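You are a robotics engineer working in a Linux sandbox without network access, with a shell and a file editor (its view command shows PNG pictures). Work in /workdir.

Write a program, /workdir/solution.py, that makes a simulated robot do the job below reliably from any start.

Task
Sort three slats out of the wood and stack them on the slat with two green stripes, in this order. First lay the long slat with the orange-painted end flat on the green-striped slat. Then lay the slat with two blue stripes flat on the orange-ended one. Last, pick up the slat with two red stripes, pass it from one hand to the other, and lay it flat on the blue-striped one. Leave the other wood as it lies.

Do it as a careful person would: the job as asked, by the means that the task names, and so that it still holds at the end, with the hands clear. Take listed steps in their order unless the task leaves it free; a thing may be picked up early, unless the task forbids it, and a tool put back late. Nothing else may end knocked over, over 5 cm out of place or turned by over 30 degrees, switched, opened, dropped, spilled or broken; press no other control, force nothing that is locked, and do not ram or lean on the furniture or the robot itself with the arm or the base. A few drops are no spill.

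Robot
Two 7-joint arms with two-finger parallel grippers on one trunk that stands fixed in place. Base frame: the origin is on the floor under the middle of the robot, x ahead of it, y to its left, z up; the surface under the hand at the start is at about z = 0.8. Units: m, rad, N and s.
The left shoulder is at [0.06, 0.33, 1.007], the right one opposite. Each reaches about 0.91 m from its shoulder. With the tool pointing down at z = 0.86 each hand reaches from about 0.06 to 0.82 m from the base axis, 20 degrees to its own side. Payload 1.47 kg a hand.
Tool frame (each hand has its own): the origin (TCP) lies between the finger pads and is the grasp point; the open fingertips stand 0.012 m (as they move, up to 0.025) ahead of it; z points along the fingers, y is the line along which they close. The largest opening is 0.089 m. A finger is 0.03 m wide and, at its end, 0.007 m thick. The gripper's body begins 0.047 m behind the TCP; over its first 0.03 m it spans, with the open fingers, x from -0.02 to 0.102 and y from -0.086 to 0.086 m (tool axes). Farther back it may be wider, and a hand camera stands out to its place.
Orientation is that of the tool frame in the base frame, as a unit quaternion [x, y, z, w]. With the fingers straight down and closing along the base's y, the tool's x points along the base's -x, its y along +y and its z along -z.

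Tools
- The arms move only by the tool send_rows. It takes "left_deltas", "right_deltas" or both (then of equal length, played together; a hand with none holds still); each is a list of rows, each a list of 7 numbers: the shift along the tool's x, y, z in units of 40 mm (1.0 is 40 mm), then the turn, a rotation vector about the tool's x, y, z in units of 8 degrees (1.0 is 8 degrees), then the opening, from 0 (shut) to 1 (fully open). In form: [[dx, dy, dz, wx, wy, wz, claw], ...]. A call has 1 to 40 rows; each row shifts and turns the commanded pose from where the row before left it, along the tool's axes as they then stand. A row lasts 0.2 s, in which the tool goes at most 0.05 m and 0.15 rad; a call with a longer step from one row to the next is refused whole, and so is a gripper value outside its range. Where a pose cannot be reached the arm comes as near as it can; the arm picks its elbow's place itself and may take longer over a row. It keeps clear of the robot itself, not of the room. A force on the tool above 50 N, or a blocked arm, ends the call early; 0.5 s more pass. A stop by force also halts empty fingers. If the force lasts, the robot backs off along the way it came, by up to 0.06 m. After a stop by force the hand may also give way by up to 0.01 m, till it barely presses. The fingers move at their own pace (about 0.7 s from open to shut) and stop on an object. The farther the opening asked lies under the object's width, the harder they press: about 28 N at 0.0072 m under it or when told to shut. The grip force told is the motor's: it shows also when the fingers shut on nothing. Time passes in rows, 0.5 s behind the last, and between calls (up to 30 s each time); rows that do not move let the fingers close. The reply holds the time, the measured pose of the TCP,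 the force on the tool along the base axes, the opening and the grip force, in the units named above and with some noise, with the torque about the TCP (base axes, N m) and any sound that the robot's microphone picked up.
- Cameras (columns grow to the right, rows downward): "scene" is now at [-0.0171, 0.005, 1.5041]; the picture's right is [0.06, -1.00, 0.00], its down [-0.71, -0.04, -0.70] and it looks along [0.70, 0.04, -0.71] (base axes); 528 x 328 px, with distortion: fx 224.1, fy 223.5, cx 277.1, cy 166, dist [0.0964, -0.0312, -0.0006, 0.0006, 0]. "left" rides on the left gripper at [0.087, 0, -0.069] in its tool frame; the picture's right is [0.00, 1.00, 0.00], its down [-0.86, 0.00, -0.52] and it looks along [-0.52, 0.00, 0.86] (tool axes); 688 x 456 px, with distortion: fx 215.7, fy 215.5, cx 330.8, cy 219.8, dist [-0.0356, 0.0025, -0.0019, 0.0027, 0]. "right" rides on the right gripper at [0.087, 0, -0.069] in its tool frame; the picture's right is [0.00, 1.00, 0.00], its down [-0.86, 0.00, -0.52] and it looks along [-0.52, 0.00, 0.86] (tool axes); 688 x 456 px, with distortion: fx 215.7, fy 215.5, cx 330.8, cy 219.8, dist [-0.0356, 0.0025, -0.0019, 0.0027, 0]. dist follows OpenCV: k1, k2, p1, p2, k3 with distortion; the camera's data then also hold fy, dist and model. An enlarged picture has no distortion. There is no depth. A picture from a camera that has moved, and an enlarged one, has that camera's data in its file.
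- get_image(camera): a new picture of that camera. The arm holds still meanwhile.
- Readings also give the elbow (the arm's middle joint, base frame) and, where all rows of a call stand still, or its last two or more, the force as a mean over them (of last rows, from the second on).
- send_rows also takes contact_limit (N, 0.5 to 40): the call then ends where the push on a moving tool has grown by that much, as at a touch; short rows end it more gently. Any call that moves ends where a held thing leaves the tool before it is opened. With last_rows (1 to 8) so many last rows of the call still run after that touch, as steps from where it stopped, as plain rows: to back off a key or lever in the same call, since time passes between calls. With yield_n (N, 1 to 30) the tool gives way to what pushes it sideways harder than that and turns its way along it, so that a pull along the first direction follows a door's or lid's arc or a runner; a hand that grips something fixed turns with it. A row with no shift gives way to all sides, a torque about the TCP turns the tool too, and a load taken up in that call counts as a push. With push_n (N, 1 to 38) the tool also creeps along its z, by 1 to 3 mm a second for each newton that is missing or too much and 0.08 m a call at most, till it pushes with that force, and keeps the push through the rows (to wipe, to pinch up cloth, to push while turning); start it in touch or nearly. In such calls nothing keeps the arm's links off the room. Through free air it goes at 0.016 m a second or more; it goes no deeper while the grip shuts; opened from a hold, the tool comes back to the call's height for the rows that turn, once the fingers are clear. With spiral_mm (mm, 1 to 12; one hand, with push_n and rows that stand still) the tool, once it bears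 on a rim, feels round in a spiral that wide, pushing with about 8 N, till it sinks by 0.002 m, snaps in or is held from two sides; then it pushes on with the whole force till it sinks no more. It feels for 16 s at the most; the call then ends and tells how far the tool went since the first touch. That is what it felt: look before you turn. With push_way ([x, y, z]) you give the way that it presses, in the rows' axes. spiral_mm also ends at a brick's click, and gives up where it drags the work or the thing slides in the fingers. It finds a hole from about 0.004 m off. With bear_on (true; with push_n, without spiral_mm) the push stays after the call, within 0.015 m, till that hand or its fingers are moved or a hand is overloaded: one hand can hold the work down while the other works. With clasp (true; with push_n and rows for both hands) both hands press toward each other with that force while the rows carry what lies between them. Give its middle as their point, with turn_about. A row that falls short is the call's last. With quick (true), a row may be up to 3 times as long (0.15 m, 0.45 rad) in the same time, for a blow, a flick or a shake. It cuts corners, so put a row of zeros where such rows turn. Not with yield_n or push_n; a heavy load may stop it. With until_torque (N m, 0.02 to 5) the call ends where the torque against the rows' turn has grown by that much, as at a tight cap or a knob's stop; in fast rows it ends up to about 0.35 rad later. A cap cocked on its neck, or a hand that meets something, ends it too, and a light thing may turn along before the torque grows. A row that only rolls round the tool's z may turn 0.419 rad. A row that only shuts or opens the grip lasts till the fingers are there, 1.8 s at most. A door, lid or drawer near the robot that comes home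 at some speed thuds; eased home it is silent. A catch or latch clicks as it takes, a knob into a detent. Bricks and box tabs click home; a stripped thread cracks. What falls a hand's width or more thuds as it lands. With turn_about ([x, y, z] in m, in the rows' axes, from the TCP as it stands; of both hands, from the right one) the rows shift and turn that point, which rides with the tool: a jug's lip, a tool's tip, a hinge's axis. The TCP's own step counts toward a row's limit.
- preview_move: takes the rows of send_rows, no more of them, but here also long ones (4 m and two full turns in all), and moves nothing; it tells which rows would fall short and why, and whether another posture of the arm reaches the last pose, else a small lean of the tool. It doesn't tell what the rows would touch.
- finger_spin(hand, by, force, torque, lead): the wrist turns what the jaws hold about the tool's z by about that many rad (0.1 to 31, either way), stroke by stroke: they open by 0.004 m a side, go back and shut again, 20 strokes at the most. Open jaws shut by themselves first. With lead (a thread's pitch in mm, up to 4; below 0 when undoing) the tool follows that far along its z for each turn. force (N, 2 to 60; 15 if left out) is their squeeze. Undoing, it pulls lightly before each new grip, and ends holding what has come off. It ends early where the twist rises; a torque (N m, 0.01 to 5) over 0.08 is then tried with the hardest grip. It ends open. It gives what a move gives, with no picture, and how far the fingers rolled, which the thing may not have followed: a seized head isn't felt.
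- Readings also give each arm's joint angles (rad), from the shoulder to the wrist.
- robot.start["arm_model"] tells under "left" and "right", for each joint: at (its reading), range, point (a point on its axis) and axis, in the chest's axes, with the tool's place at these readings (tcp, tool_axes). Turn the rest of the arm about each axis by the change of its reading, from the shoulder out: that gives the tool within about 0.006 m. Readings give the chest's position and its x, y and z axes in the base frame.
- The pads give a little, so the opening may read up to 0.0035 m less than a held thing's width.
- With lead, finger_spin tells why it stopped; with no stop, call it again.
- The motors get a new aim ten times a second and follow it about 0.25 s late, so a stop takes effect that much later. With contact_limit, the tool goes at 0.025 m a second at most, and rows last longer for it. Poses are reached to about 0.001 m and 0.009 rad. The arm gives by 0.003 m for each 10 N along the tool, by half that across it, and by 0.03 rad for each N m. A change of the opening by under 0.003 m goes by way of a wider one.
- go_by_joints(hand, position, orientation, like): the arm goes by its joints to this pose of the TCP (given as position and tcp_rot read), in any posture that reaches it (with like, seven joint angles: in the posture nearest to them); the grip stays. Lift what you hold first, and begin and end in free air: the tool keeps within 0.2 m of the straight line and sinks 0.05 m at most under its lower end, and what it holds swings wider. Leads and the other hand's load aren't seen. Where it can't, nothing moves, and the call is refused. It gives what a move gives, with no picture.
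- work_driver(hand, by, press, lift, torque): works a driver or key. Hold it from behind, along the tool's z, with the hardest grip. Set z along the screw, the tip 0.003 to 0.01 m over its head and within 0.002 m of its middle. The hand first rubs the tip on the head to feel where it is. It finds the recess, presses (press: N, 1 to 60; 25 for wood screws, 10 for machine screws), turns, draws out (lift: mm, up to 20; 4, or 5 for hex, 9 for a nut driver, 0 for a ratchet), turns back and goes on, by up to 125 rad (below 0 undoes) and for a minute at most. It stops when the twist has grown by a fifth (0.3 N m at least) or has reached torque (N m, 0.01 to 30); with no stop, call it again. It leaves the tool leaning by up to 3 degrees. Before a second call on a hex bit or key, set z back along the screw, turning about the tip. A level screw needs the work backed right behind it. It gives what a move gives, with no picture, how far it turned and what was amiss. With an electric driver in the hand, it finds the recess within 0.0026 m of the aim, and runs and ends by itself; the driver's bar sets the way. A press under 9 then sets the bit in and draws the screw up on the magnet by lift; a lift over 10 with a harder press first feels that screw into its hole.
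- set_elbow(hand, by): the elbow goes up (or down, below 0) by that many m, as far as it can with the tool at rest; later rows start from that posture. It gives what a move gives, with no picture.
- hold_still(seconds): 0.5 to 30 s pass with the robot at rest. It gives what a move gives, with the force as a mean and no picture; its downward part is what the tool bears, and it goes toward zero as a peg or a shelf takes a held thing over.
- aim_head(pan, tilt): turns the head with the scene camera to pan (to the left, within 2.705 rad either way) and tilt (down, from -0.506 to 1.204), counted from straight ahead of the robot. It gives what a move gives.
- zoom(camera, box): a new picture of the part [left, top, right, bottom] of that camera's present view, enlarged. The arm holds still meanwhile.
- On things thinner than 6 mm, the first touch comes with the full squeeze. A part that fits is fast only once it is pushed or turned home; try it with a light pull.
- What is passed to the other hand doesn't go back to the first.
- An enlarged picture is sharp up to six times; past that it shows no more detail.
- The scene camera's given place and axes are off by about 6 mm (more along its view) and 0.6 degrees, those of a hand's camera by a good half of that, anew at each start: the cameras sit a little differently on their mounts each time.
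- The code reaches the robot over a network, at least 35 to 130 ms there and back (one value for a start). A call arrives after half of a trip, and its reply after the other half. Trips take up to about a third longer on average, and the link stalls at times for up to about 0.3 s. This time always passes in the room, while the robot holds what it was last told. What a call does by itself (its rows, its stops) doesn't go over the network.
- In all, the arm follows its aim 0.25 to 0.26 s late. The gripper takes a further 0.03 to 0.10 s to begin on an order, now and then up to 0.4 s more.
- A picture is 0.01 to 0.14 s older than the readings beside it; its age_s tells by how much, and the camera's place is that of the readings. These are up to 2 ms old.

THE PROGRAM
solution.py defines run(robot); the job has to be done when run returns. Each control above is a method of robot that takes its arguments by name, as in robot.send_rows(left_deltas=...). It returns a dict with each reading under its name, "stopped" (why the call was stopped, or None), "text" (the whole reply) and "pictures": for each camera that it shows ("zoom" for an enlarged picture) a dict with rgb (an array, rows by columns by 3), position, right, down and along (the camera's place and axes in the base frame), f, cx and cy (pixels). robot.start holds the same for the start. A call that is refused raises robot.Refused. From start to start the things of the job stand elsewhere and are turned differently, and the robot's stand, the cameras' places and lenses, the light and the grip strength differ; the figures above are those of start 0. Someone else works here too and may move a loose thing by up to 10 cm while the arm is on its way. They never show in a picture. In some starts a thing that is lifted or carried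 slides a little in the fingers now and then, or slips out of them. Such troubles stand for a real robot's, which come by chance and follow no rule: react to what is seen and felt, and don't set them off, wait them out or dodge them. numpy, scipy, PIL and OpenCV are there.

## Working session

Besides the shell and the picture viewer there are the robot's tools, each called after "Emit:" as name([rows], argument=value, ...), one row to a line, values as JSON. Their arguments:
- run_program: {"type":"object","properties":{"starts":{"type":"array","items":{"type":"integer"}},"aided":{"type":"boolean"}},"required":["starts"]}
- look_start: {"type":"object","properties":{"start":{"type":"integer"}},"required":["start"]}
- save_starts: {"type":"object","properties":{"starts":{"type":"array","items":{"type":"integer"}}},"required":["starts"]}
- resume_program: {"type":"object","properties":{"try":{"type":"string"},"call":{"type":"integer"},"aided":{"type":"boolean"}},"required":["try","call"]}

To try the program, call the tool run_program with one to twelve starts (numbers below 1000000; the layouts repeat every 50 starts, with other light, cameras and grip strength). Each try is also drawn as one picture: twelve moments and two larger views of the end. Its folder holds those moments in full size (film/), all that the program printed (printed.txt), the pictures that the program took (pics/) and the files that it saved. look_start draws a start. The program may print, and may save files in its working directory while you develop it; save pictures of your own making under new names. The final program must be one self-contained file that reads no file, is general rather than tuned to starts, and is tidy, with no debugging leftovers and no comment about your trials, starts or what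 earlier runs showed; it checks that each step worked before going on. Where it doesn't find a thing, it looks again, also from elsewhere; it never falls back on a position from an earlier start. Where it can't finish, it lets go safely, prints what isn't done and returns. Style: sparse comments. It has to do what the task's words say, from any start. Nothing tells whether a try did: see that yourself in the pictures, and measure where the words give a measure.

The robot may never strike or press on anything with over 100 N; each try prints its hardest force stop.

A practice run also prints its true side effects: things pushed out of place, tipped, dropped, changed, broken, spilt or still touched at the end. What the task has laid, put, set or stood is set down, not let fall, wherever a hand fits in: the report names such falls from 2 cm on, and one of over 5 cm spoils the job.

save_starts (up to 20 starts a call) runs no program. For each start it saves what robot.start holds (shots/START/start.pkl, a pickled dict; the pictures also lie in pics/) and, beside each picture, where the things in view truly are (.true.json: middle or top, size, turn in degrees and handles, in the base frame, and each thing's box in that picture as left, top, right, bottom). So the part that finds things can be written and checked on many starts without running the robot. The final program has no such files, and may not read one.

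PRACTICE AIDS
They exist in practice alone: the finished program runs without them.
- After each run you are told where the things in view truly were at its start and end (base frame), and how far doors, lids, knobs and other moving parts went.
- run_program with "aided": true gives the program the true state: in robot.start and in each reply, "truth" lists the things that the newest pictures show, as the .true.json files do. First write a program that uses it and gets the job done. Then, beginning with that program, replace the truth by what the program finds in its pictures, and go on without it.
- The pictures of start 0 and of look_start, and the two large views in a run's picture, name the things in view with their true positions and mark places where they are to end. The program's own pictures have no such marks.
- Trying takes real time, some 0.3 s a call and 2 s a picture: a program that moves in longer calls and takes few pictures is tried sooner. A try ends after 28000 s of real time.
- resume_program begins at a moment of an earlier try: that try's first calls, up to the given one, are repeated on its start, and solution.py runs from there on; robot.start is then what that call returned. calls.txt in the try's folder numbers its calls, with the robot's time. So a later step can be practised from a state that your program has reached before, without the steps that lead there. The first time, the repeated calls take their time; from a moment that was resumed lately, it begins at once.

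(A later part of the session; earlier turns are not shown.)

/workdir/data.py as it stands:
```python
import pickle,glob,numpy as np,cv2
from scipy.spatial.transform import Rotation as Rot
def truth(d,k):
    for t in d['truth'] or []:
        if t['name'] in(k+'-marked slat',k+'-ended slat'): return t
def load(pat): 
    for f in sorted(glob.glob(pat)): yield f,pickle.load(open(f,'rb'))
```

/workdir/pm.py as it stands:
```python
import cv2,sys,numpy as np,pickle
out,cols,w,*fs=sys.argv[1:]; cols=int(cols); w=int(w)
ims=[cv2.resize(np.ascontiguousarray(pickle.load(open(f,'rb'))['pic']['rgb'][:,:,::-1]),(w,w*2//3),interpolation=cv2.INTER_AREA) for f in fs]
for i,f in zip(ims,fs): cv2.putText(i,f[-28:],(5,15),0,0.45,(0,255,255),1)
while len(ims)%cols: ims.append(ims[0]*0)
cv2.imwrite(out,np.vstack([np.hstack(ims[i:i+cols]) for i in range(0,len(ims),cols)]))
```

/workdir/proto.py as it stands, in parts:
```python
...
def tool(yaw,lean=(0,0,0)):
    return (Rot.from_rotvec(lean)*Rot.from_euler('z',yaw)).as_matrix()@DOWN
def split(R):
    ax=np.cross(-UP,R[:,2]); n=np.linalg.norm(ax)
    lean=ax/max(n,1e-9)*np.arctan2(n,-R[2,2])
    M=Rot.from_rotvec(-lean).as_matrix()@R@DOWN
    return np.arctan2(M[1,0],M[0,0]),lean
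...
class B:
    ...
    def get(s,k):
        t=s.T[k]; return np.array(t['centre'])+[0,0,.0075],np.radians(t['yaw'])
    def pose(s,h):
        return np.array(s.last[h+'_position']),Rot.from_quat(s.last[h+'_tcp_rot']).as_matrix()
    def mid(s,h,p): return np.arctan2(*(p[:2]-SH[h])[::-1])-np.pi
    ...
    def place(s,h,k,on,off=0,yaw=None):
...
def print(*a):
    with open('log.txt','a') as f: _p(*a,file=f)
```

View /workdir/m.png

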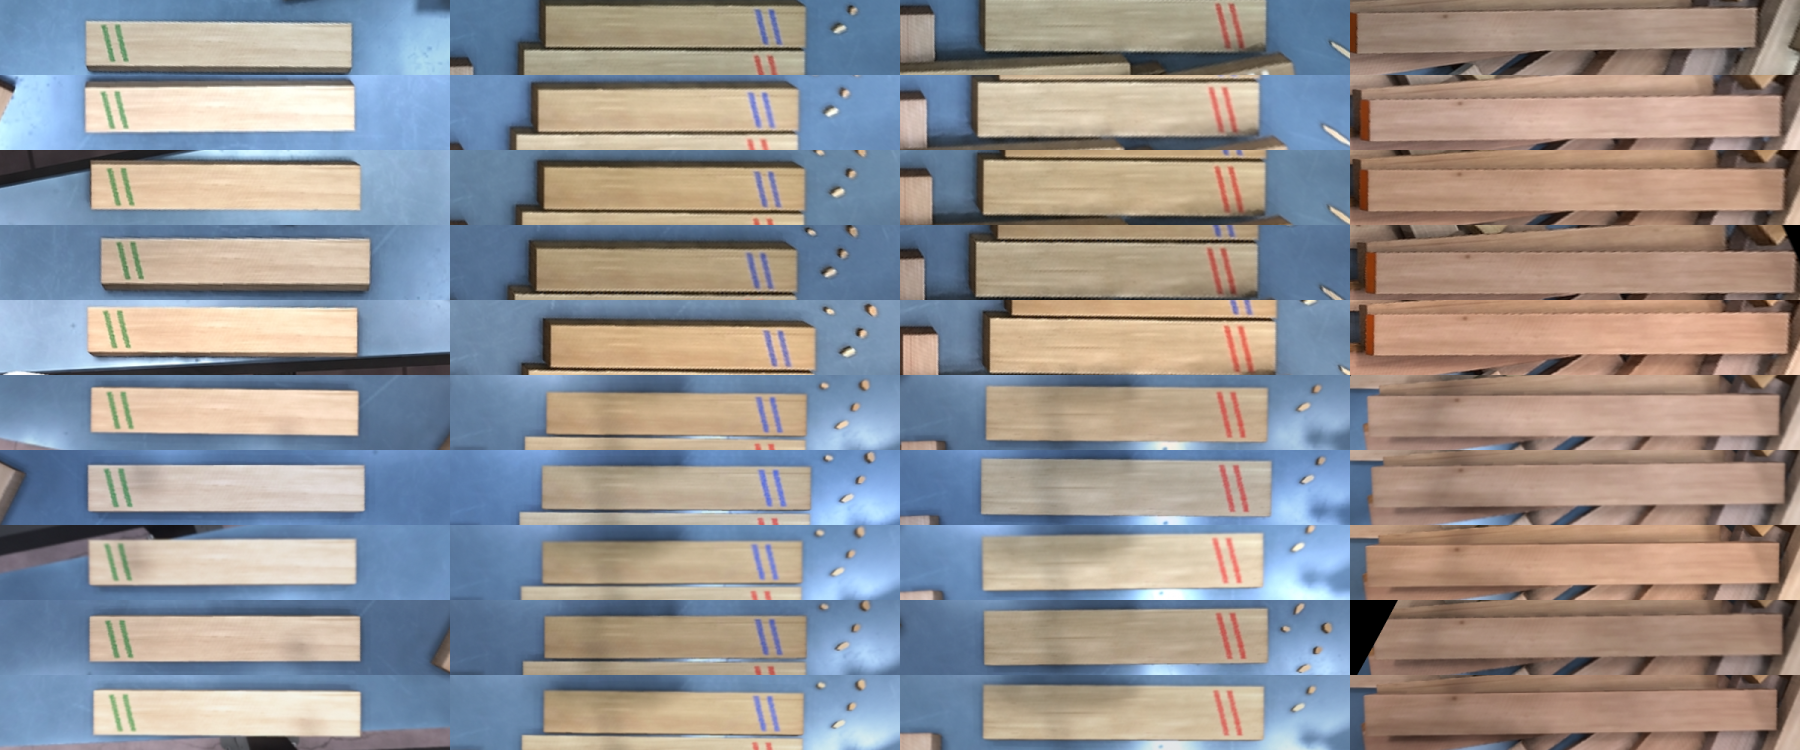

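```bash
mkdir -p /workdir/src; cd /workdir; cat > src/a_head.py <<'E'
"""Stack the orange-ended, blue-striped and red-striped slats on the green-striped one."""
from dataclasses import dataclass, replace
from itertools import product

import cv2
import numpy as np
from scipy.optimize import least_squares
from scipy.spatial.transform import Rotation

TABLE = 0.8
THICK = 0.015
OPEN = 0.089
UP = np.array([0.0, 0.0, 1.0])
TOOL_DOWN = np.diag([-1.0, 1.0, -1.0])


@dataclass(frozen=True)
class Slat:
    name: str
    length: float
    width: float
    mark_at: float  # distance of the mark from the middle


GREEN = Slat("green-striped slat", 0.360, 0.060, 0.140)
ORANGE = Slat("orange-ended slat", 0.553, 0.055, 0.280)
BLUE = Slat("blue-striped slat", 0.350, 0.057, 0.124)
RED = Slat("red-striped slat", 0.378, 0.073, 0.140)


@dataclass(frozen=True)
class Pose:
    """A frame. A slat's lies in the middle of its top face, with x toward the mark."""
    p: np.ndarray
    R: np.ndarray

    def __matmul__(self, other):
        return Pose(self.p + self.R @ other.p, self.R @ other.R)

    def inverse(self):
        return Pose(-self.R.T @ self.p, self.R.T)

    def shifted(self, by):
        return Pose(self.p + by, self.R)

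    def local(self, x=0.0, y=0.0, z=0.0, turn=(0.0, 0.0, 0.0)):
        return self @ Pose(np.array([x, y, z], float), rotation(turn))

    @property
    def yaw(self):
        return np.arctan2(self.R[1, 0], self.R[0, 0])

    @property
    def tilt(self):
        return np.arccos(min(1.0, abs(self.R[2, 2])))


def rotation(vector):
    return Rotation.from_rotvec(np.asarray(vector, float)).as_matrix()


def level(p, yaw):
    return Pose(np.asarray(p, float), rotation(UP * yaw))


def wrap(angle):
    return (angle + np.pi) % (2 * np.pi) - np.pi


def unit(v):
    return v / max(np.linalg.norm(v), 1e-9)


def flat(v):
    return v * [1.0, 1.0, 0.0]


def span(limit, step):
    n = int(round(limit / step))
    return np.arange(-n, n + 1) * step


def tip_ahead(opening):
    """How far the fingertips stand ahead of the TCP; their links swing forward as they shut."""
    return np.sqrt(0.055 ** 2 - (0.0355 - (OPEN - opening) / 2) ** 2) - 0.030


E
cat > src/b_vision.py <<'E'
# ---------------------------------------------------------------- vision

@dataclass(frozen=True)
class Fit:
    pose: Pose
    sides: float  # share of the worse long edge that was found
    ends: int
    mark: float
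    score: float

    @property
    def whole(self):
        return self.sides >= 0.6 and self.ends == 2

    @property
    def marked(self):
        return self.mark > 0.5


def box_mean(image, columns, rows):
    return cv2.blur(image, (int(columns) | 1, int(rows) | 1))


class View:
    """One picture, undistorted and in log colours, with the gripper masked out."""

    def __init__(self, picture, shift=0.0, tool=None, opening=OPEN):
        rgb = picture["rgb"].astype(np.float32)
        K = np.array([[picture["f"], 0, picture["cx"]],
                      [0, picture.get("fy", picture["f"]), picture["cy"]], [0, 0, 1.0]])
        seen = np.ones(rgb.shape[:2], np.float32)
        if picture.get("dist") is not None:
            pad, raw = 25, K.copy()
            K[:2, 2] += pad
            size = (rgb.shape[1] + 2 * pad, rgb.shape[0] + 2 * pad)
            maps = cv2.initUndistortRectifyMap(raw, np.array(picture["dist"], float), None, K, size, cv2.CV_32FC1)
            rgb = cv2.remap(rgb, *maps, cv2.INTER_CUBIC, borderMode=cv2.BORDER_REPLICATE).clip(0, 255)
            seen = cv2.remap(seen, *maps, cv2.INTER_NEAREST)
        self.position = np.array(picture["position"], float) + shift
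        self.M = K @ np.array([picture["right"], picture["down"], picture["along"]], float)
        self.f = K[0, 0]
        if tool is not None:
            self._mask_gripper(seen, tool.shifted(shift), opening)
        self.seen = cv2.erode(seen, np.ones((5, 5)), borderValue=0)
        self.log = np.log(rgb + 12)
        self.colours = self._colours()

    def _mask_gripper(self, seen, tool, opening):
        tip, half = tip_ahead(opening), opening / 2
        parts = [[(x, y, -0.047) for x in (0.033, -0.1) for y in (-0.1, 0.1)]
                 + [(0.033, y, -0.075) for y in (-0.1, 0.1)]]
        for side, rings in product((-1, 1), ([(0.0, 0.010, tip), (0.0, 0.018, tip - 0.045)],
                                             [(0.0, 0.024, tip - 0.035), (-0.02, 0.034, -0.05)])):
            parts.append([(x, side * (half + y), z) for x in (-0.017, 0.017) for *ys, z in rings for y in ys])
        for part in parts:
            outline = self.project(tool.p + np.array(part) @ tool.R.T)
            cv2.fillConvexPoly(seen, cv2.convexHull(outline.round().astype(np.int32)), 0)

    def _colours(self):
        """Masks of wood and of each paint, judged against the usual wood colour in this picture."""
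        log = cv2.GaussianBlur(self.log, (0, 0), 0.6)
        warm = (log[..., 0] - log[..., 2] > 0.12) & (log.mean(2) > 4.7) & (self.seen > 0)
        wood = np.median(log[warm], axis=0) if warm.sum() > 200 else np.log([200, 180, 155])
        r, g, b = np.moveaxis(log - wood, 2, 0)
        masks = {"wood": b - r < 0.32,
                 GREEN: (g - r > 0.16) & (g - b > 0.06),
                 BLUE: (b - r > 0.35) & (r + b - 2 * g > 0.2) & (b > -0.35),
                 RED: (r - g > 0.27) & (g - b < 0.2) & (r > -0.6),
                 ORANGE: (r - g > 0.33) & (g - b > 0.4)}
        return {key: mask.astype(np.float32) * self.seen for key, mask in masks.items()}

    def project(self, points):
        q = (points - self.position) @ self.M.T
        return q[..., :2] / np.maximum(q[..., 2:], 1e-3)

    def ray(self, pixel):
        return np.linalg.solve(self.M, [pixel[0], pixel[1], 1.0])

    def sample(self, image, centre, du, dv, nu, nv):
        """The image on the grid centre + i * du + j * dv, |i| <= nu, |j| <= nv, with rows along j."""
        H = self.M @ np.column_stack([du, dv, centre - nu * du - nv * dv - self.position])
        return cv2.warpPerspective(image, H, (2 * nu + 1, 2 * nv + 1),
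                                   flags=cv2.INTER_LINEAR | cv2.WARP_INVERSE_MAP)

    def marks(self, slat):
        """Pixels of the biggest patches of this slat's paint that have wood around them."""
        paint = self.colours[slat]
        reach = max(3, int(0.02 * self.f / np.linalg.norm(self.position[2] - TABLE) / 1.3))
        joined = cv2.dilate(paint, np.ones((reach, reach))).astype(np.uint8)
        count, labels = cv2.connectedComponents(joined)
        found = []
        for label in range(1, count):
            region = labels == label
            rows, columns = np.nonzero(region & (paint > 0))
            if len(rows) < 10:
                continue
            pixel = np.array([columns.mean(), rows.mean()])
            ray = self.ray(pixel)
            if ray[2] > -0.1:
                continue
            depth = (TABLE + THICK - self.position[2]) / ray[2]
            area = len(rows) * (depth / self.f) ** 2
            if 5e-5 < area < 2e-3 and self.colours["wood"][region & (paint == 0)].mean() > 0.5:
                found.append((area, pixel))
        return [pixel for _, pixel in sorted(found, key=lambda item: -item[0])[:6]]

    def find(self, slat):
        """Fits of the slat that begin at a patch of its paint, the best first."""
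        fits = []
        for pixel in self.marks(slat):
            ray = self.ray(pixel)
            guesses = []
            for height, yaw in product(TABLE + THICK * np.arange(1, 7), np.arange(0, 2 * np.pi, 0.01 / slat.length)):
                mark = self.position + ray * (height - self.position[2]) / ray[2]
                guesses.append(level(mark, yaw).local(x=-slat.mark_at))
            fits.append(self._best(slat, guesses, 0.016, 0.010))
        return sorted((fit for fit in fits if fit.marked), key=lambda fit: -fit.score)

    def track(self, slat, pose, along, across, turn=0.0, rise=0.0, pitch=0.0, rolls=(0.0,), fixed=""):
        """The best fit within these distances and angles of the pose."""
        distance = np.linalg.norm(pose.p - self.position)
        guesses = []
        for dz, yaw, nod, roll in product(span(rise, 0.025 * distance), span(turn, 0.008 / slat.length),
                                          span(pitch, 0.05), rolls):
            sight = unit(self.position - pose.p)
            turned = Pose(pose.p + sight * dz / max(sight[2], 0.3), rotation(UP * yaw) @ pose.R)
            guesses.append(turned.local(turn=(0, nod, 0)).local(turn=(roll, 0, 0)))
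        return self._best(slat, guesses, along, across, fixed)

    def _best(self, slat, guesses, along, across, fixed=""):
        layers = np.dstack([self.seen, self.colours["wood"], self.colours[slat]])
        ranked = sorted((self._match(slat, layers, guess, along, across) for guess in guesses),
                        key=lambda match: -match[0])
        fits, tried = [], []
        for _, pose in ranked[:60]:
            if len(tried) < 4 and all(np.linalg.norm(pose.p - other.p) > 0.008 or abs(wrap(pose.yaw - other.yaw)) > 0.04
                                      for other in tried):
                tried.append(pose)
                pose, sides, ends = self._refine(slat, pose, fixed)
                score = self._match(slat, layers, pose, 0, 0)[0] + 0.3 * sides + 0.1 * ends - 0.5 * pose.tilt
                fits.append(Fit(pose, sides, ends, self._mark(slat, pose), score))
        return max(fits, key=lambda fit: fit.score)

    def _match(self, slat, layers, pose, along, across):
        """Slide the slat's outline over the plane of the pose; gives the best score and its place."""
        a, b = int(slat.length / 0.004), int(slat.width / 0.004)
        du, dv = pose.R[:, 0] * slat.length / (2 * a), pose.R[:, 1] * slat.width / (2 * b)
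        ru, rv = int(along / 0.002), int(across / 0.002)
        nu, nv = a + ru + 14, b + rv + 3
        log = self.sample(self.log, pose.p, du, dv, nu, nv)
        seen, wood, paint = cv2.split(self.sample(layers, pose.p, du, dv, nu, nv))
        seen = cv2.erode(seen, np.ones((3, 3)))

        def edges(dx, dy, columns, rows):
            step = box_mean(cv2.Sobel(log, cv2.CV_32F, dx, dy, ksize=1), columns, rows)
            energy = cv2.transform(step * step, np.full((1, 3), 1 / 3))
            return energy / (energy + 0.08 ** 2) * seen

        def at(image, i=0, j=0):
            return image[nv + j - rv:nv + j + rv + 1, nu + i - ru:nu + i + ru + 1]

        lengthwise, unseen = edges(0, 1, 11, 1), 1 - seen
        sides = box_mean(lengthwise + 0.45 * unseen, 2 * a, 1)
        ends = box_mean(edges(1, 0, 1, 7) + 0.45 * unseen, 1, 2 * b - 4)
        flaws = box_mean(2 * lengthwise + 1.5 * (seen - wood - paint).clip(0) + 0.15 * unseen, 2 * a - 4, 2 * b - 6)
        mark = (box_mean(paint, 19, 2 * b) / 0.15).clip(0, 1)
        score = (0.5 * (at(sides, j=b) + at(sides, j=-b)) + 0.25 * (at(ends, a) + at(ends, -a))
                 - at(flaws) + 0.4 * at(mark, round(slat.mark_at / np.linalg.norm(du))))
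        score = score - 1e-4 * (np.abs(np.arange(-ru, ru + 1)) + np.abs(np.arange(-rv, rv + 1))[:, None])
        j, i = np.unravel_index(score.argmax(), score.shape)
        return float(score[j, i]), pose.shifted((i - ru) * du + (j - rv) * dv)

    def _edge_points(self, slat, pose, window):
        """For each visible piece of the outline: its edge, its middle, and the nearby image edge if any."""
        half = np.array([slat.length, slat.width]) / 2
        pieces = []
        for axis, sign in product((1, 0), (-1, 1)):
            count = 14 if axis else 2
            run, out = pose.R[:, 1 - axis], pose.R[:, axis] * sign
            size = 2 * (half[1 - axis] - 0.004) / count
            for k in range(count):
                spot = np.zeros(3)
                spot[axis], spot[1 - axis] = sign * half[axis], (k - (count - 1) / 2) * size
                centre = pose.p + pose.R @ spot
                if (self.M @ (centre - self.position))[2] < 0.02:
                    continue
                start, ahead, aside = self.project(np.array([centre, centre + run * 1e-3, centre + out * 1e-3]))
                (x, y), (dx, dy) = unit(ahead - start), aside - start
                pixel = 1e-3 / max(abs(x * dy - y * dx), 0.05)
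                step, n = pixel / 3, int(3 * max(window / pixel, 1.5)) + 3
                grid = (centre, run * size / 16, out * step, 8, n)
                if self.sample(self.seen, *grid).min() < 0.5:
                    continue
                profile = self.sample(self.log, *grid).mean(1)
                strength = np.sqrt(((profile[6:] - profile[:-6]) ** 2).mean(1))
                offsets = np.arange(3 - n, n - 2)
                peak = (strength * np.exp(-0.5 * (offsets / (n - 3)) ** 2)).argmax()
                near = slice(max(0, peak - 2), peak + 3)
                peak = near.start + strength[near].argmax()
                point = None
                if strength[peak] > 0.035 and 0 < peak < len(offsets) - 1:
                    left, top, right = strength[peak - 1:peak + 2]
                    offset = offsets[peak] + np.clip(0.5 * (right - left) / max(2 * top - left - right, 1e-6), -1, 1)
                    point = centre + out * step * offset
                pieces.append((axis, sign, spot, point, pixel))
        return pieces

    def _refine(self, slat, start, fixed):
        stiffness = 1 / np.array([0.02, 0.02, 0.015, 0.02, 0.04, 0.1])
        stiffness[["xyzrpw".index(letter) for letter in fixed]] *= 300
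        change, pose = np.zeros(6), start
        for window in (0.005, 0.003, 0.002):
            hits = [piece for piece in self._edge_points(slat, pose, window) if piece[3] is not None]
            if len(hits) < 5:
                break
            spots = np.array([piece[2] for piece in hits])
            runs = np.eye(3)[[1 - piece[0] for piece in hits]]
            rays = np.array([unit(piece[3] - self.position) for piece in hits])

            def misses(values):
                trial = start.local(*values[:3], turn=values[3:])
                normals = np.cross(trial.p + spots @ trial.R.T - self.position, runs @ trial.R.T)
                pixels = self.f * (normals * rays).sum(1) / np.linalg.norm(normals, axis=1) / 0.6
                return np.r_[np.sign(pixels) * np.sqrt(np.log1p(pixels ** 2)), values * stiffness]

            change = least_squares(misses, change, x_scale=[1, 1, 1, 5, 5, 5], max_nfev=15).x
            pose = start.local(*change[:3], turn=change[3:])
        shares = {}
        for axis, sign, spot, point, pixel in self._edge_points(slat, pose, 0.002):
            close = point is not None and np.linalg.norm(point - pose.p - pose.R @ spot) < max(0.0012, pixel)
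            shares.setdefault((axis, sign), []).append(close)
        sides = min(sum(shares.get((1, sign), [])) / max(4, len(shares.get((1, sign), []))) for sign in (-1, 1))
        return pose, sides, sum(any(shares.get((0, sign), [])) for sign in (-1, 1))

    def _mark(self, slat, pose):
        """How clearly the slat's own mark shows on this pose: a painted end face, or two stripes."""
        paint, across = self.colours[slat], pose.R[:, 1] * slat.width / 28
        if slat is ORANGE:
            face = pose.local(x=slat.length / 2, z=-THICK / 2)
            if (self.position - face.p) @ pose.R[:, 0] < 0.05:
                return 0.0
            return float(self.sample(paint, face.p, pose.R[:, 2] * 0.001, across, 5, 10).mean())
        middle, best = pose.local(x=slat.mark_at).p, 0.0
        for slant in span(0.4, 0.2):
            slanted = across + pose.R[:, 0] * slant * slat.width / 28
            profile = self.sample(paint, middle, pose.R[:, 0] * 0.001, slanted, 36, 8).mean(0)
            for gap in range(14, 24, 2):
                for i in range(10, len(profile) - gap - 10):
                    bare = (profile[i - 10] + profile[i + gap // 2] + profile[i + gap + 10]) / 3
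                    best = max(best, min(profile[i], profile[i + gap]) - bare)
        return float(best)


E
cat src/a_head.py src/b_vision.py > vis.py
cat > t_find.py <<'E'
from vis import *
from data import *
import time,sys
S=dict(green=GREEN,orange=ORANGE,blue=BLUE,red=RED)
def err(f,t):
    c=np.array(t['centre'])+[0,0,.0075];a=np.radians(t['yaw']);d=level(c,a).R.T@(f.pose.p-c)
    return 'd %s yaw %.1f tilt %.1f sides %.2f ends %d mark %.2f sc %.2f'%((d*1000).round().astype(int),np.degrees(wrap(2*(f.pose.yaw-a))/2),np.degrees(f.pose.tilt),f.sides,f.ends,f.mark,f.score)
if __name__=='__main__':
  for k,pat in [('orange','02_z_left'),('blue','03_z_right'),('red','03_z_right'),('green','04_z_front'),('green','02_z_left'),('blue','02_z_left'),('red','02_z_left'),('orange','03_z_right')]:
    for f,d in list(load(f'runs/005_*/{pat}.pkl'))[:8 if k!='x' else 3]:
        t0=time.time(); v=View(d['pic']); fs=v.find(S[k]); t=truth(d,k)
        print(k,pat,f[9:17],len(v.marks(S[k])),'%.1fs'%(time.time()-t0),[err(x,t) if t else x.pose.p for x in fs])
E
python3 t_find.py
```

```text
orange 02_z_left start0/0 1 7.6s ['d [  7  -7 -25] yaw -0.9 tilt 0.1 sides 1.00 ends 2 mark 0.98 sc 2.17']
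orange 02_z_left start1/0 1 7.2s ['d [ 4  8 -3] yaw -0.7 tilt 0.2 sides 1.00 ends 2 mark 0.96 sc 2.18']
orange 02_z_left start11/ 1 6.9s ['d [ 1  3 -1] yaw -0.2 tilt 0.2 sides 1.00 ends 2 mark 0.97 sc 2.17']
orange 02_z_left start17/ 1 7.5s ['d [14 13 -2] yaw -0.2 tilt 0.4 sides 1.00 ends 1 mark 0.99 sc 1.97']
orange 02_z_left start19/ 2 14.4s ['d [13 -5 -5] yaw -0.3 tilt 0.4 sides 1.00 ends 2 mark 0.99 sc 2.16']
orange 02_z_left start21/ 1 7.4s ['d [  4   6 -18] yaw -0.3 tilt 0.1 sides 1.00 ends 2 mark 0.97 sc 2.16']
orange 02_z_left start4/0 1 7.2s ['d [  8   7 -11] yaw -0.5 tilt 0.2 sides 1.00 ends 2 mark 0.92 sc 2.18']
orange 02_z_left start6/0 2 14.2s ['d [  1   6 -11] yaw -0.6 tilt 0.0 sides 1.00 ends 2 mark 0.99 sc 2.16']
blue 03_z_right start0/0 1 3.4s ['d [  8  -8 -10] yaw -0.1 tilt 0.9 sides 1.00 ends 2 mark 1.00 sc 2.13']
blue 03_z_right start1/0 1 3.5s ['d [-5  0 -4] yaw -0.2 tilt 0.4 sides 1.00 ends 2 mark 1.00 sc 2.16']
blue 03_z_right start11/ 1 3.5s ['d [ 2  3 -3] yaw 0.3 tilt 0.2 sides 1.00 ends 2 mark 1.00 sc 2.15']
blue 03_z_right start17/ 1 3.0s ['d [-9 12 -3] yaw 0.4 tilt 0.3 sides 1.00 ends 2 mark 1.00 sc 2.13']
blue 03_z_right start19/ 1 3.4s ['d [11 13 -1] yaw 0.2 tilt 0.5 sides 1.00 ends 2 mark 1.00 sc 2.14']
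blue 03_z_right start21/ 1 3.6s ['d [-15  -3 -11] yaw -0.6 tilt 1.4 sides 1.00 ends 2 mark 1.00 sc 2.14']
blue 03_z_right start4/0 1 3.4s ['d [-37 -16  23] yaw 1.0 tilt 1.8 sides 1.00 ends 2 mark 1.00 sc 2.04']
blue 03_z_right start6/0 1 3.4s ['d [-16 -12 -10] yaw -1.0 tilt 1.2 sides 1.00 ends 2 mark 1.00 sc 2.13']
red 03_z_right start0/0 1 4.4s ['d [  7 -10  -8] yaw 0.2 tilt 0.8 sides 1.00 ends 2 mark 1.00 sc 2.04']
red 03_z_right start1/0 1 4.3s ['d [-7 -3 -2] yaw 0.1 tilt 0.4 sides 1.00 ends 2 mark 0.99 sc 2.07']
red 03_z_right start11/ 1 4.5s ['d [-1  0  0] yaw 0.7 tilt 0.4 sides 1.00 ends 2 mark 0.99 sc 2.05']
red 03_z_right start17/ 1 4.5s ['d [-10  10  -1] yaw 0.6 tilt 0.4 sides 0.93 ends 2 mark 1.00 sc 2.01']
red 03_z_right start19/ 1 4.5s ['d [ 8 11  2] yaw 0.4 tilt 0.3 sides 1.00 ends 2 mark 0.99 sc 2.05']
red 03_z_right start21/ 1 4.8s ['d [-18  -7  -7] yaw -0.2 tilt 1.1 sides 1.00 ends 2 mark 0.99 sc 2.04']
red 03_z_right start4/0 1 6.9s ['d [-16  -1  -2] yaw -0.5 tilt 1.0 sides 1.00 ends 2 mark 1.00 sc 2.06']
red 03_z_right start6/0 1 7.5s ['d [-17 -15  -8] yaw -0.7 tilt 1.1 sides 1.00 ends 2 mark 0.99 sc 2.02']
green 04_z_front start0/0 2 12.2s ['d [-7  5 -6] yaw 0.2 tilt 0.4 sides 1.00 ends 1 mark 1.00 sc 2.00']
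green 04_z_front start1/0 2 8.5s ['d [-7 -4 -2] yaw -0.5 tilt 0.4 sides 1.00 ends 2 mark 1.00 sc 2.22']
green 04_z_front start11/ 2 8.5s ['d [ 1  0 -2] yaw 0.2 tilt 0.3 sides 1.00 ends 2 mark 1.00 sc 2.15']
green 04_z_front start17/ 2 8.2s ['d [13 -4 -2] yaw 0.4 tilt 0.6 sides 1.00 ends 2 mark 1.00 sc 2.16']
green 04_z_front start19/ 2 8.5s ['d [ -4 -11  -1] yaw 0.2 tilt 0.2 sides 1.00 ends 2 mark 1.00 sc 2.15']
green 04_z_front start21/ 2 9.5s ['d [ -4  -2 -13] yaw 0.3 tilt 0.3 sides 1.00 ends 2 mark 1.00 sc 2.16']
green 04_z_front start4/0 2 8.3s ['d [-6  3 -6] yaw 0.1 tilt 0.6 sides 1.00 ends 2 mark 1.00 sc 2.19']
green 04_z_front start6/0 2 9.6s ['d [ -3  -8 -10] yaw -0.1 tilt 0.4 sides 1.00 ends 2 mark 1.00 sc 2.17']
green 02_z_left start0/0 1 4.3s []
green 02_z_left start1/0 2 8.1s ['d [-7 -5  0] yaw -0.4 tilt 0.2 sides 1.00 ends 1 mark 1.00 sc 1.61']
green 02_z_left start11/ 1 5.0s []
green 02_z_left start17/ 1 4.3s []
green 02_z_left start19/ 1 4.1s []
green 02_z_left start21/ 1 4.9s []
green 02_z_left start4/0 1 3.7s []
green 02_z_left start6/0 2 8.8s ['d [-2 -9 -8] yaw -0.3 tilt 0.4 sides 1.00 ends 1 mark 1.00 sc 1.58']
blue 02_z_left start0/0 0 0.0s []
blue 02_z_left start1/0 0 0.0s []
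blue 02_z_left start11/ 0 0.0s []
blue 02_z_left start17/ 0 0.0s []
blue 02_z_left start19/ 0 0.0s []
blue 02_z_left start21/ 0 0.0s []
blue 02_z_left start4/0 0 0.0s []
blue 02_z_left start6/0 0 0.0s []
red 02_z_left start0/0 0 0.0s []
red 02_z_left start1/0 0 0.0s []
red 02_z_left start11/ 0 0.0s []
red 02_z_left start17/ 0 0.0s []
red 02_z_left start19/ 0 0.0s []
red 02_z_left start21/ 0 0.0s []
red 02_z_left start4/0 0 0.0s []
red 02_z_left start6/0 0 0.0s []
orange 03_z_right start0/0 0 0.0s []
orange 03_z_right start1/0 0 0.0s []
orange 03_z_right start11/ 0 0.0s []
orange 03_z_right start17/ 0 0.0s []
orange 03_z_right start19/ 0 0.0s []
orange 03_z_right start21/ 0 0.0s []
orange 03_z_right start4/0 0 0.0s []
orange 03_z_right start6/0 0 0.0s []
```

```bash
cd /workdir; python3 - <<'E'
import re
s=open('src/b_vision.py').read()
s=s.replace('''                guesses.append(level(mark, yaw).local(x=-slat.mark_at))
            fits.append(self._best(slat, guesses, 0.016, 0.010))
''','''                guess = level(mark, yaw).local(x=-slat.mark_at)
                facing = slat is not ORANGE or ray @ guess.R[:, 0] < 0
                spine = self.sample(self.colours["wood"], guess.p, guess.R[:, 0] * slat.length / 40, UP, 16, 0)
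                if facing and spine.mean() > 0.6:
                    guesses.append(guess)
            if guesses:
                fits.append(self._best(slat, guesses, 0.016, 0.010))
''')
s=s.replace("len(tried) < 4 and","len(tried) < 5 and")
open('src/b_vision.py','w').write(s)
E
cat src/a_head.py src/b_vision.py > vis.py
cat > t_track.py <<'E'
from t_find import *
rng=np.random.default_rng(0)
def view(d):
    h=d['cam']
    if h=='scene': return View(d['pic'])
    L=d['last']; return View(d['pic'],tool=Pose(np.array(L[h+'_position']),Rotation.from_quat(L[h+'_tcp_rot']).as_matrix()),opening=L[h+'_opening'])
def tp(t,k,v):
    c=np.array(t['centre'])+[0,0,.0075];a=np.radians(t['yaw'])
    P=[level(c,a),level(c,a+np.pi)]
    return max(P,key=lambda p:v.sample(v.colours[S[k]],p.local(x=S[k].mark_at).p,p.R[:,0]*.002,p.R[:,1]*.002,20,12).mean())
def test(k,pat,al,ac,turn,rise,pitch=0,**kw):
    E=[];bad=[];t0=time.time()
    for f,d in load(f'runs/00[45]_*/{pat}.pkl'):
        t=truth(d,k)
        if t is None or ('start11' in f and f[17:20].strip('/')>'08'): continue
        v=view(d); T=tp(t,k,v); r=rng.uniform(-.8,.8,4)
        g=T.local(al*r[0],ac*r[1],rise*r[2],(0,0,turn*r[3]))
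        fit=v.track(S[k],g,al,ac,turn,rise,pitch,**kw)
        e=T.R.T@(fit.pose.p-T.p)*1000
        E.append(list(e)+[np.degrees(wrap(2*(fit.pose.yaw-T.yaw))/2),np.degrees(fit.pose.tilt),fit.sides,fit.ends,fit.score])
        if np.abs(e[1:]).max()>(10 if d['cam']!='scene' else 20) or fit.sides<.7: bad.append(f[9:17]+err(fit,t))
    E=np.array(E); print(k,pat,'%.1fs'%((time.time()-t0)/len(E)),'maxabs',np.abs(E[:,:5]).max(0).round(1),'mean z %.1f'%E[:,2].mean(),'min',E[:,5:].min(0).round(2))
    for b in bad: print('     ',b)
if __name__=='__main__':
    for k,p in [('green','05_look*'),('orange','06_look*'),('blue','15_look*'),('blue','17_look*'),('red','25_look*'),('red','27_look*')]: test(k,p,.05,.05,.08,.035)
    for k,p in [('orange','13_look*'),('blue','24_look*'),('red','38_look*')]: test(k,p,.03,.02,.06,.01)
    for k,p in [('orange','07_ab*'),('orange','08_pre*'),('blue','18_ab*'),('blue','19_pre*'),('red','28_ab*'),('red','29_pre*'),('blue','16_pre*'),('red','26_pre*')]: test(k,p,.012,.012,.03,.006)
    for k,p in [('orange','09_held*'),('orange','10_over*'),('blue','20_held*'),('blue','21_over*'),('red','30_held*'),('red','35_over*')]: test(k,p,0,.006,.01,.008,.2,fixed='x')
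    for k,p in [('green','11_overz*'),('orange','11_overz*'),('orange','22_overz*'),('blue','22_overz*'),('blue','31_z*'),('red','31_z*'),('red','36_overz*')]: test(k,p,.05,.03,.03,0,fixed='zrp')
E
python3 t_track.py
```

```text
green 05_look* 1.4s maxabs [3.  4.  5.9 0.7 1.6] mean z 0.5 min [0.93 1.   1.85]
orange 06_look* 1.7s maxabs [6.4 4.4 4.2 0.8 0.5] mean z -1.8 min [1.   1.   1.52]
blue 15_look* 1.2s maxabs [2.4 3.1 5.4 0.3 1.6] mean z -1.0 min [0.86 2.   2.06]
blue 17_look* 1.1s maxabs [2.8 3.5 5.  0.7 1.8] mean z -1.0 min [0.86 2.   2.08]
red 25_look* 1.4s maxabs [4.5 2.5 5.7 1.  0.6] mean z -1.0 min [0.79 2.   1.94]
red 27_look* 1.6s maxabs [3.9 3.  5.6 0.6 1.1] mean z -0.5 min [0.86 2.   2.03]
orange 13_look* 0.9s maxabs [6.3 5.8 3.6 0.4 0.8] mean z -1.4 min [1.   2.   1.61]
blue 24_look* 1.0s maxabs [3.8 4.1 5.7 0.5 0.8] mean z -2.9 min [0.93 2.   1.83]
red 38_look* 0.9s maxabs [8.6 5.  5.3 0.8 3.8] mean z -2.6 min [0.93 2.   1.94]
orange 07_ab* 0.8s maxabs [5.6 5.5 4.5 0.9 0.7] mean z -1.9 min [0.9  1.   1.25]
orange 08_pre* 0.7s maxabs [7.7 5.4 4.1 1.  0.6] mean z -1.9 min [1.   0.   0.98]
blue 18_ab* 0.6s maxabs [4.7 3.9 4.9 0.4 0.8] mean z -2.0 min [1.   1.   1.83]
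blue 19_pre* 0.8s maxabs [4.8 3.8 4.6 0.5 0.5] mean z -1.0 min [1.   1.   1.54]
red 28_ab* 0.6s maxabs [4.1 4.5 3.8 0.6 0.7] mean z -0.9 min [1.   2.   2.05]
red 29_pre* 0.6s maxabs [11.4  4.1  4.5  0.6  0.4] mean z -0.6 min [1.   0.   1.49]
blue 16_pre* 1.0s maxabs [12.3  5.4  6.6  1.9  2.4] mean z 0.2 min [0.71 2.   1.85]
red 26_pre* 0.8s maxabs [5.1 3.  6.4 0.9 1.1] mean z -0.0 min [0.57 2.   1.55]
      start19/d [ 2 -1 -2] yaw 0.2 tilt 0.8 sides 0.57 ends 2 mark 1.00 sc 1.55
      start21/d [-5  3 -2] yaw 0.5 tilt 0.2 sides 0.64 ends 2 mark 1.00 sc 1.59
      start4/2d [1 3 5] yaw 0.0 tilt 0.6 sides 0.57 ends 2 mark 1.00 sc 1.56
orange 09_held* 0.8s maxabs [10.   5.6  4.4  1.6  3.4] mean z -0.9 min [0.25 0.   0.59]
      start2/0d [-7 -1  1] yaw -1.6 tilt 3.4 sides 0.50 ends 0 mark 0.00 sc 0.68
      start0/0d [ 6 -3  2] yaw -1.1 tilt 2.9 sides 0.25 ends 0 mark 0.00 sc 0.59
      start17/d [3 0 1] yaw -0.9 tilt 2.9 sides 0.50 ends 0 mark 0.00 sc 0.68
      start19/d [ 0 -6 -4] yaw -1.0 tilt 0.0 sides 0.25 ends 0 mark 0.00 sc 0.64
      start21/d [-3 -3 -4] yaw -0.7 tilt 0.0 sides 0.25 ends 0 mark 0.00 sc 0.65
      start4/0d [ 6 -3  1] yaw -0.8 tilt 0.0 sides 0.25 ends 0 mark 0.00 sc 0.64
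      start6/0d [-3 -1 -2] yaw -0.3 tilt 0.0 sides 0.25 ends 0 mark 0.00 sc 0.63
orange 10_over* 0.9s maxabs [10.1  5.5  4.5  0.9  2.9] mean z -0.8 min [0.25 0.   0.62]
      start0/1d [-7 -5 -3] yaw -0.8 tilt 0.0 sides 0.25 ends 0 mark 0.00 sc 0.67
      start19/d [ 6 -6  1] yaw 0.2 tilt 0.0 sides 0.25 ends 0 mark 0.00 sc 0.65
      start21/d [ 0 -1 -1] yaw -0.1 tilt 0.0 sides 0.25 ends 0 mark 0.00 sc 0.67
      start4/1d [ 3 -3  4] yaw 0.7 tilt 2.9 sides 0.25 ends 0 mark 0.00 sc 0.62
      start6/1d [ 3  0 -2] yaw 0.2 tilt 0.0 sides 0.25 ends 0 mark 0.00 sc 0.68
blue 20_held* 0.7s maxabs [10.3  3.7  4.1  0.8  0.9] mean z -1.3 min [0.5  0.   0.75]
      start1/2d [ 3 -2  4] yaw -0.2 tilt 0.7 sides 0.50 ends 0 mark 0.00 sc 0.75
blue 21_over* 0.7s maxabs [10.2  3.4  5.5  0.7  2.1] mean z -0.5 min [0.75 0.   0.84]
red 30_held* 0.9s maxabs [17.3  4.1  4.7  0.6  6.5] mean z -0.9 min [0.75 0.   1.16]
red 35_over* 0.6s maxabs [17.6  4.8  4.1  0.7  3.7] mean z -2.3 min [0.75 0.   0.77]
green 11_overz* 0.3s maxabs [13.  11.   0.   2.2  0. ] mean z -0.0 min [0.36 1.   1.03]
      start19/d [ -4 -10   0] yaw 0.3 tilt 0.0 sides 0.43 ends 2 mark 1.00 sc 1.66
      start21/d [-12 -11   0] yaw 0.3 tilt 0.0 sides 0.57 ends 2 mark 1.00 sc 1.28
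      start4/1d [-9 -4  0] yaw -1.0 tilt 0.0 sides 0.43 ends 2 mark 1.00 sc 1.68
      start6/1d [-8 -8  0] yaw 2.2 tilt 0.0 sides 0.36 ends 2 mark 1.00 sc 1.03
orange 11_overz* 0.3s maxabs [14.1 15.1  0.   0.7  0. ] mean z -0.0 min [0.77 1.   1.06]
orange 22_overz* 0.4s maxabs [15.4 14.3  0.   1.1  0. ] mean z -0.0 min [0.43 1.   0.41]
      start0/2d [-13   9   0] yaw 0.1 tilt 0.0 sides 0.64 ends 1 mark 0.00 sc 0.66
      start17/d [14 -1  0] yaw 0.1 tilt 0.0 sides 0.57 ends 2 mark 0.00 sc 1.30
      start19/d [ -4 -10   0] yaw 0.3 tilt 0.0 sides 0.57 ends 2 mark 0.00 sc 0.78
      start21/d [15 10  0] yaw -1.1 tilt 0.0 sides 0.43 ends 2 mark 0.00 sc 0.41
      start4/2d [7 0 0] yaw -0.5 tilt 0.0 sides 0.43 ends 1 mark 0.00 sc 0.42
      start6/2d [10 14  0] yaw -0.8 tilt 0.0 sides 0.50 ends 2 mark 0.00 sc 0.85
blue 22_overz* 0.3s maxabs [14.4 14.   0.   1.3  0. ] mean z -0.0 min [0.5  1.   0.77]
      start19/d [ 2 10  0] yaw 0.5 tilt 0.0 sides 0.64 ends 2 mark 0.94 sc 1.37
      start21/d [ -8 -10   0] yaw -1.3 tilt 0.0 sides 0.50 ends 1 mark 0.97 sc 0.77
      start4/2d [-8  1  0] yaw -0.2 tilt 0.0 sides 0.57 ends 1 mark 0.96 sc 1.07
blue 31_z* 0.2s maxabs [13.6 14.4  0.   1.   0. ] mean z -0.0 min [0.   0.   0.81]
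      start19/d [ 6 10  0] yaw -0.1 tilt 0.0 sides 0.00 ends 0 mark 0.11 sc 0.91
      start21/d [-14  -7   0] yaw -0.6 tilt 0.0 sides 0.00 ends 0 mark 0.13 sc 0.81
red 31_z* 0.3s maxabs [12.6 15.   0.   2.3  0. ] mean z -0.0 min [0.21 1.   1.09]
      start0/3d [ 11 -15   0] yaw 2.3 tilt 0.0 sides 0.43 ends 2 mark 0.91 sc 1.11
      start21/d [-11 -14   0] yaw -0.3 tilt 0.0 sides 0.21 ends 2 mark 1.00 sc 1.17
      start4/3d [-5 -5  0] yaw 0.2 tilt 0.0 sides 0.64 ends 1 mark 1.00 sc 1.19
      start6/3d [  0 -14   0] yaw -0.4 tilt 0.0 sides 0.29 ends 1 mark 1.00 sc 1.09
red 36_overz* 0.3s maxabs [13.8 17.3  0.   0.8  0. ] mean z -0.0 min [0.14 1.   0.75]
      start0/3d [  3 -17   0] yaw -0.8 tilt 0.0 sides 0.29 ends 1 mark 1.00 sc 0.75
      start21/d [-14  -6   0] yaw 0.1 tilt 0.0 sides 0.14 ends 1 mark 1.00 sc 0.95
      start4/3d [-9  0  0] yaw 0.0 tilt 0.0 sides 0.57 ends 1 mark 1.00 sc 1.45
```

```bash
cd /workdir/runs; python3 ../pm.py ../m.png 4 400 005_start{19,21,4}/{11_overz*,22_overz*,31_z*,36_overz*}
```

```text
(no output)
```

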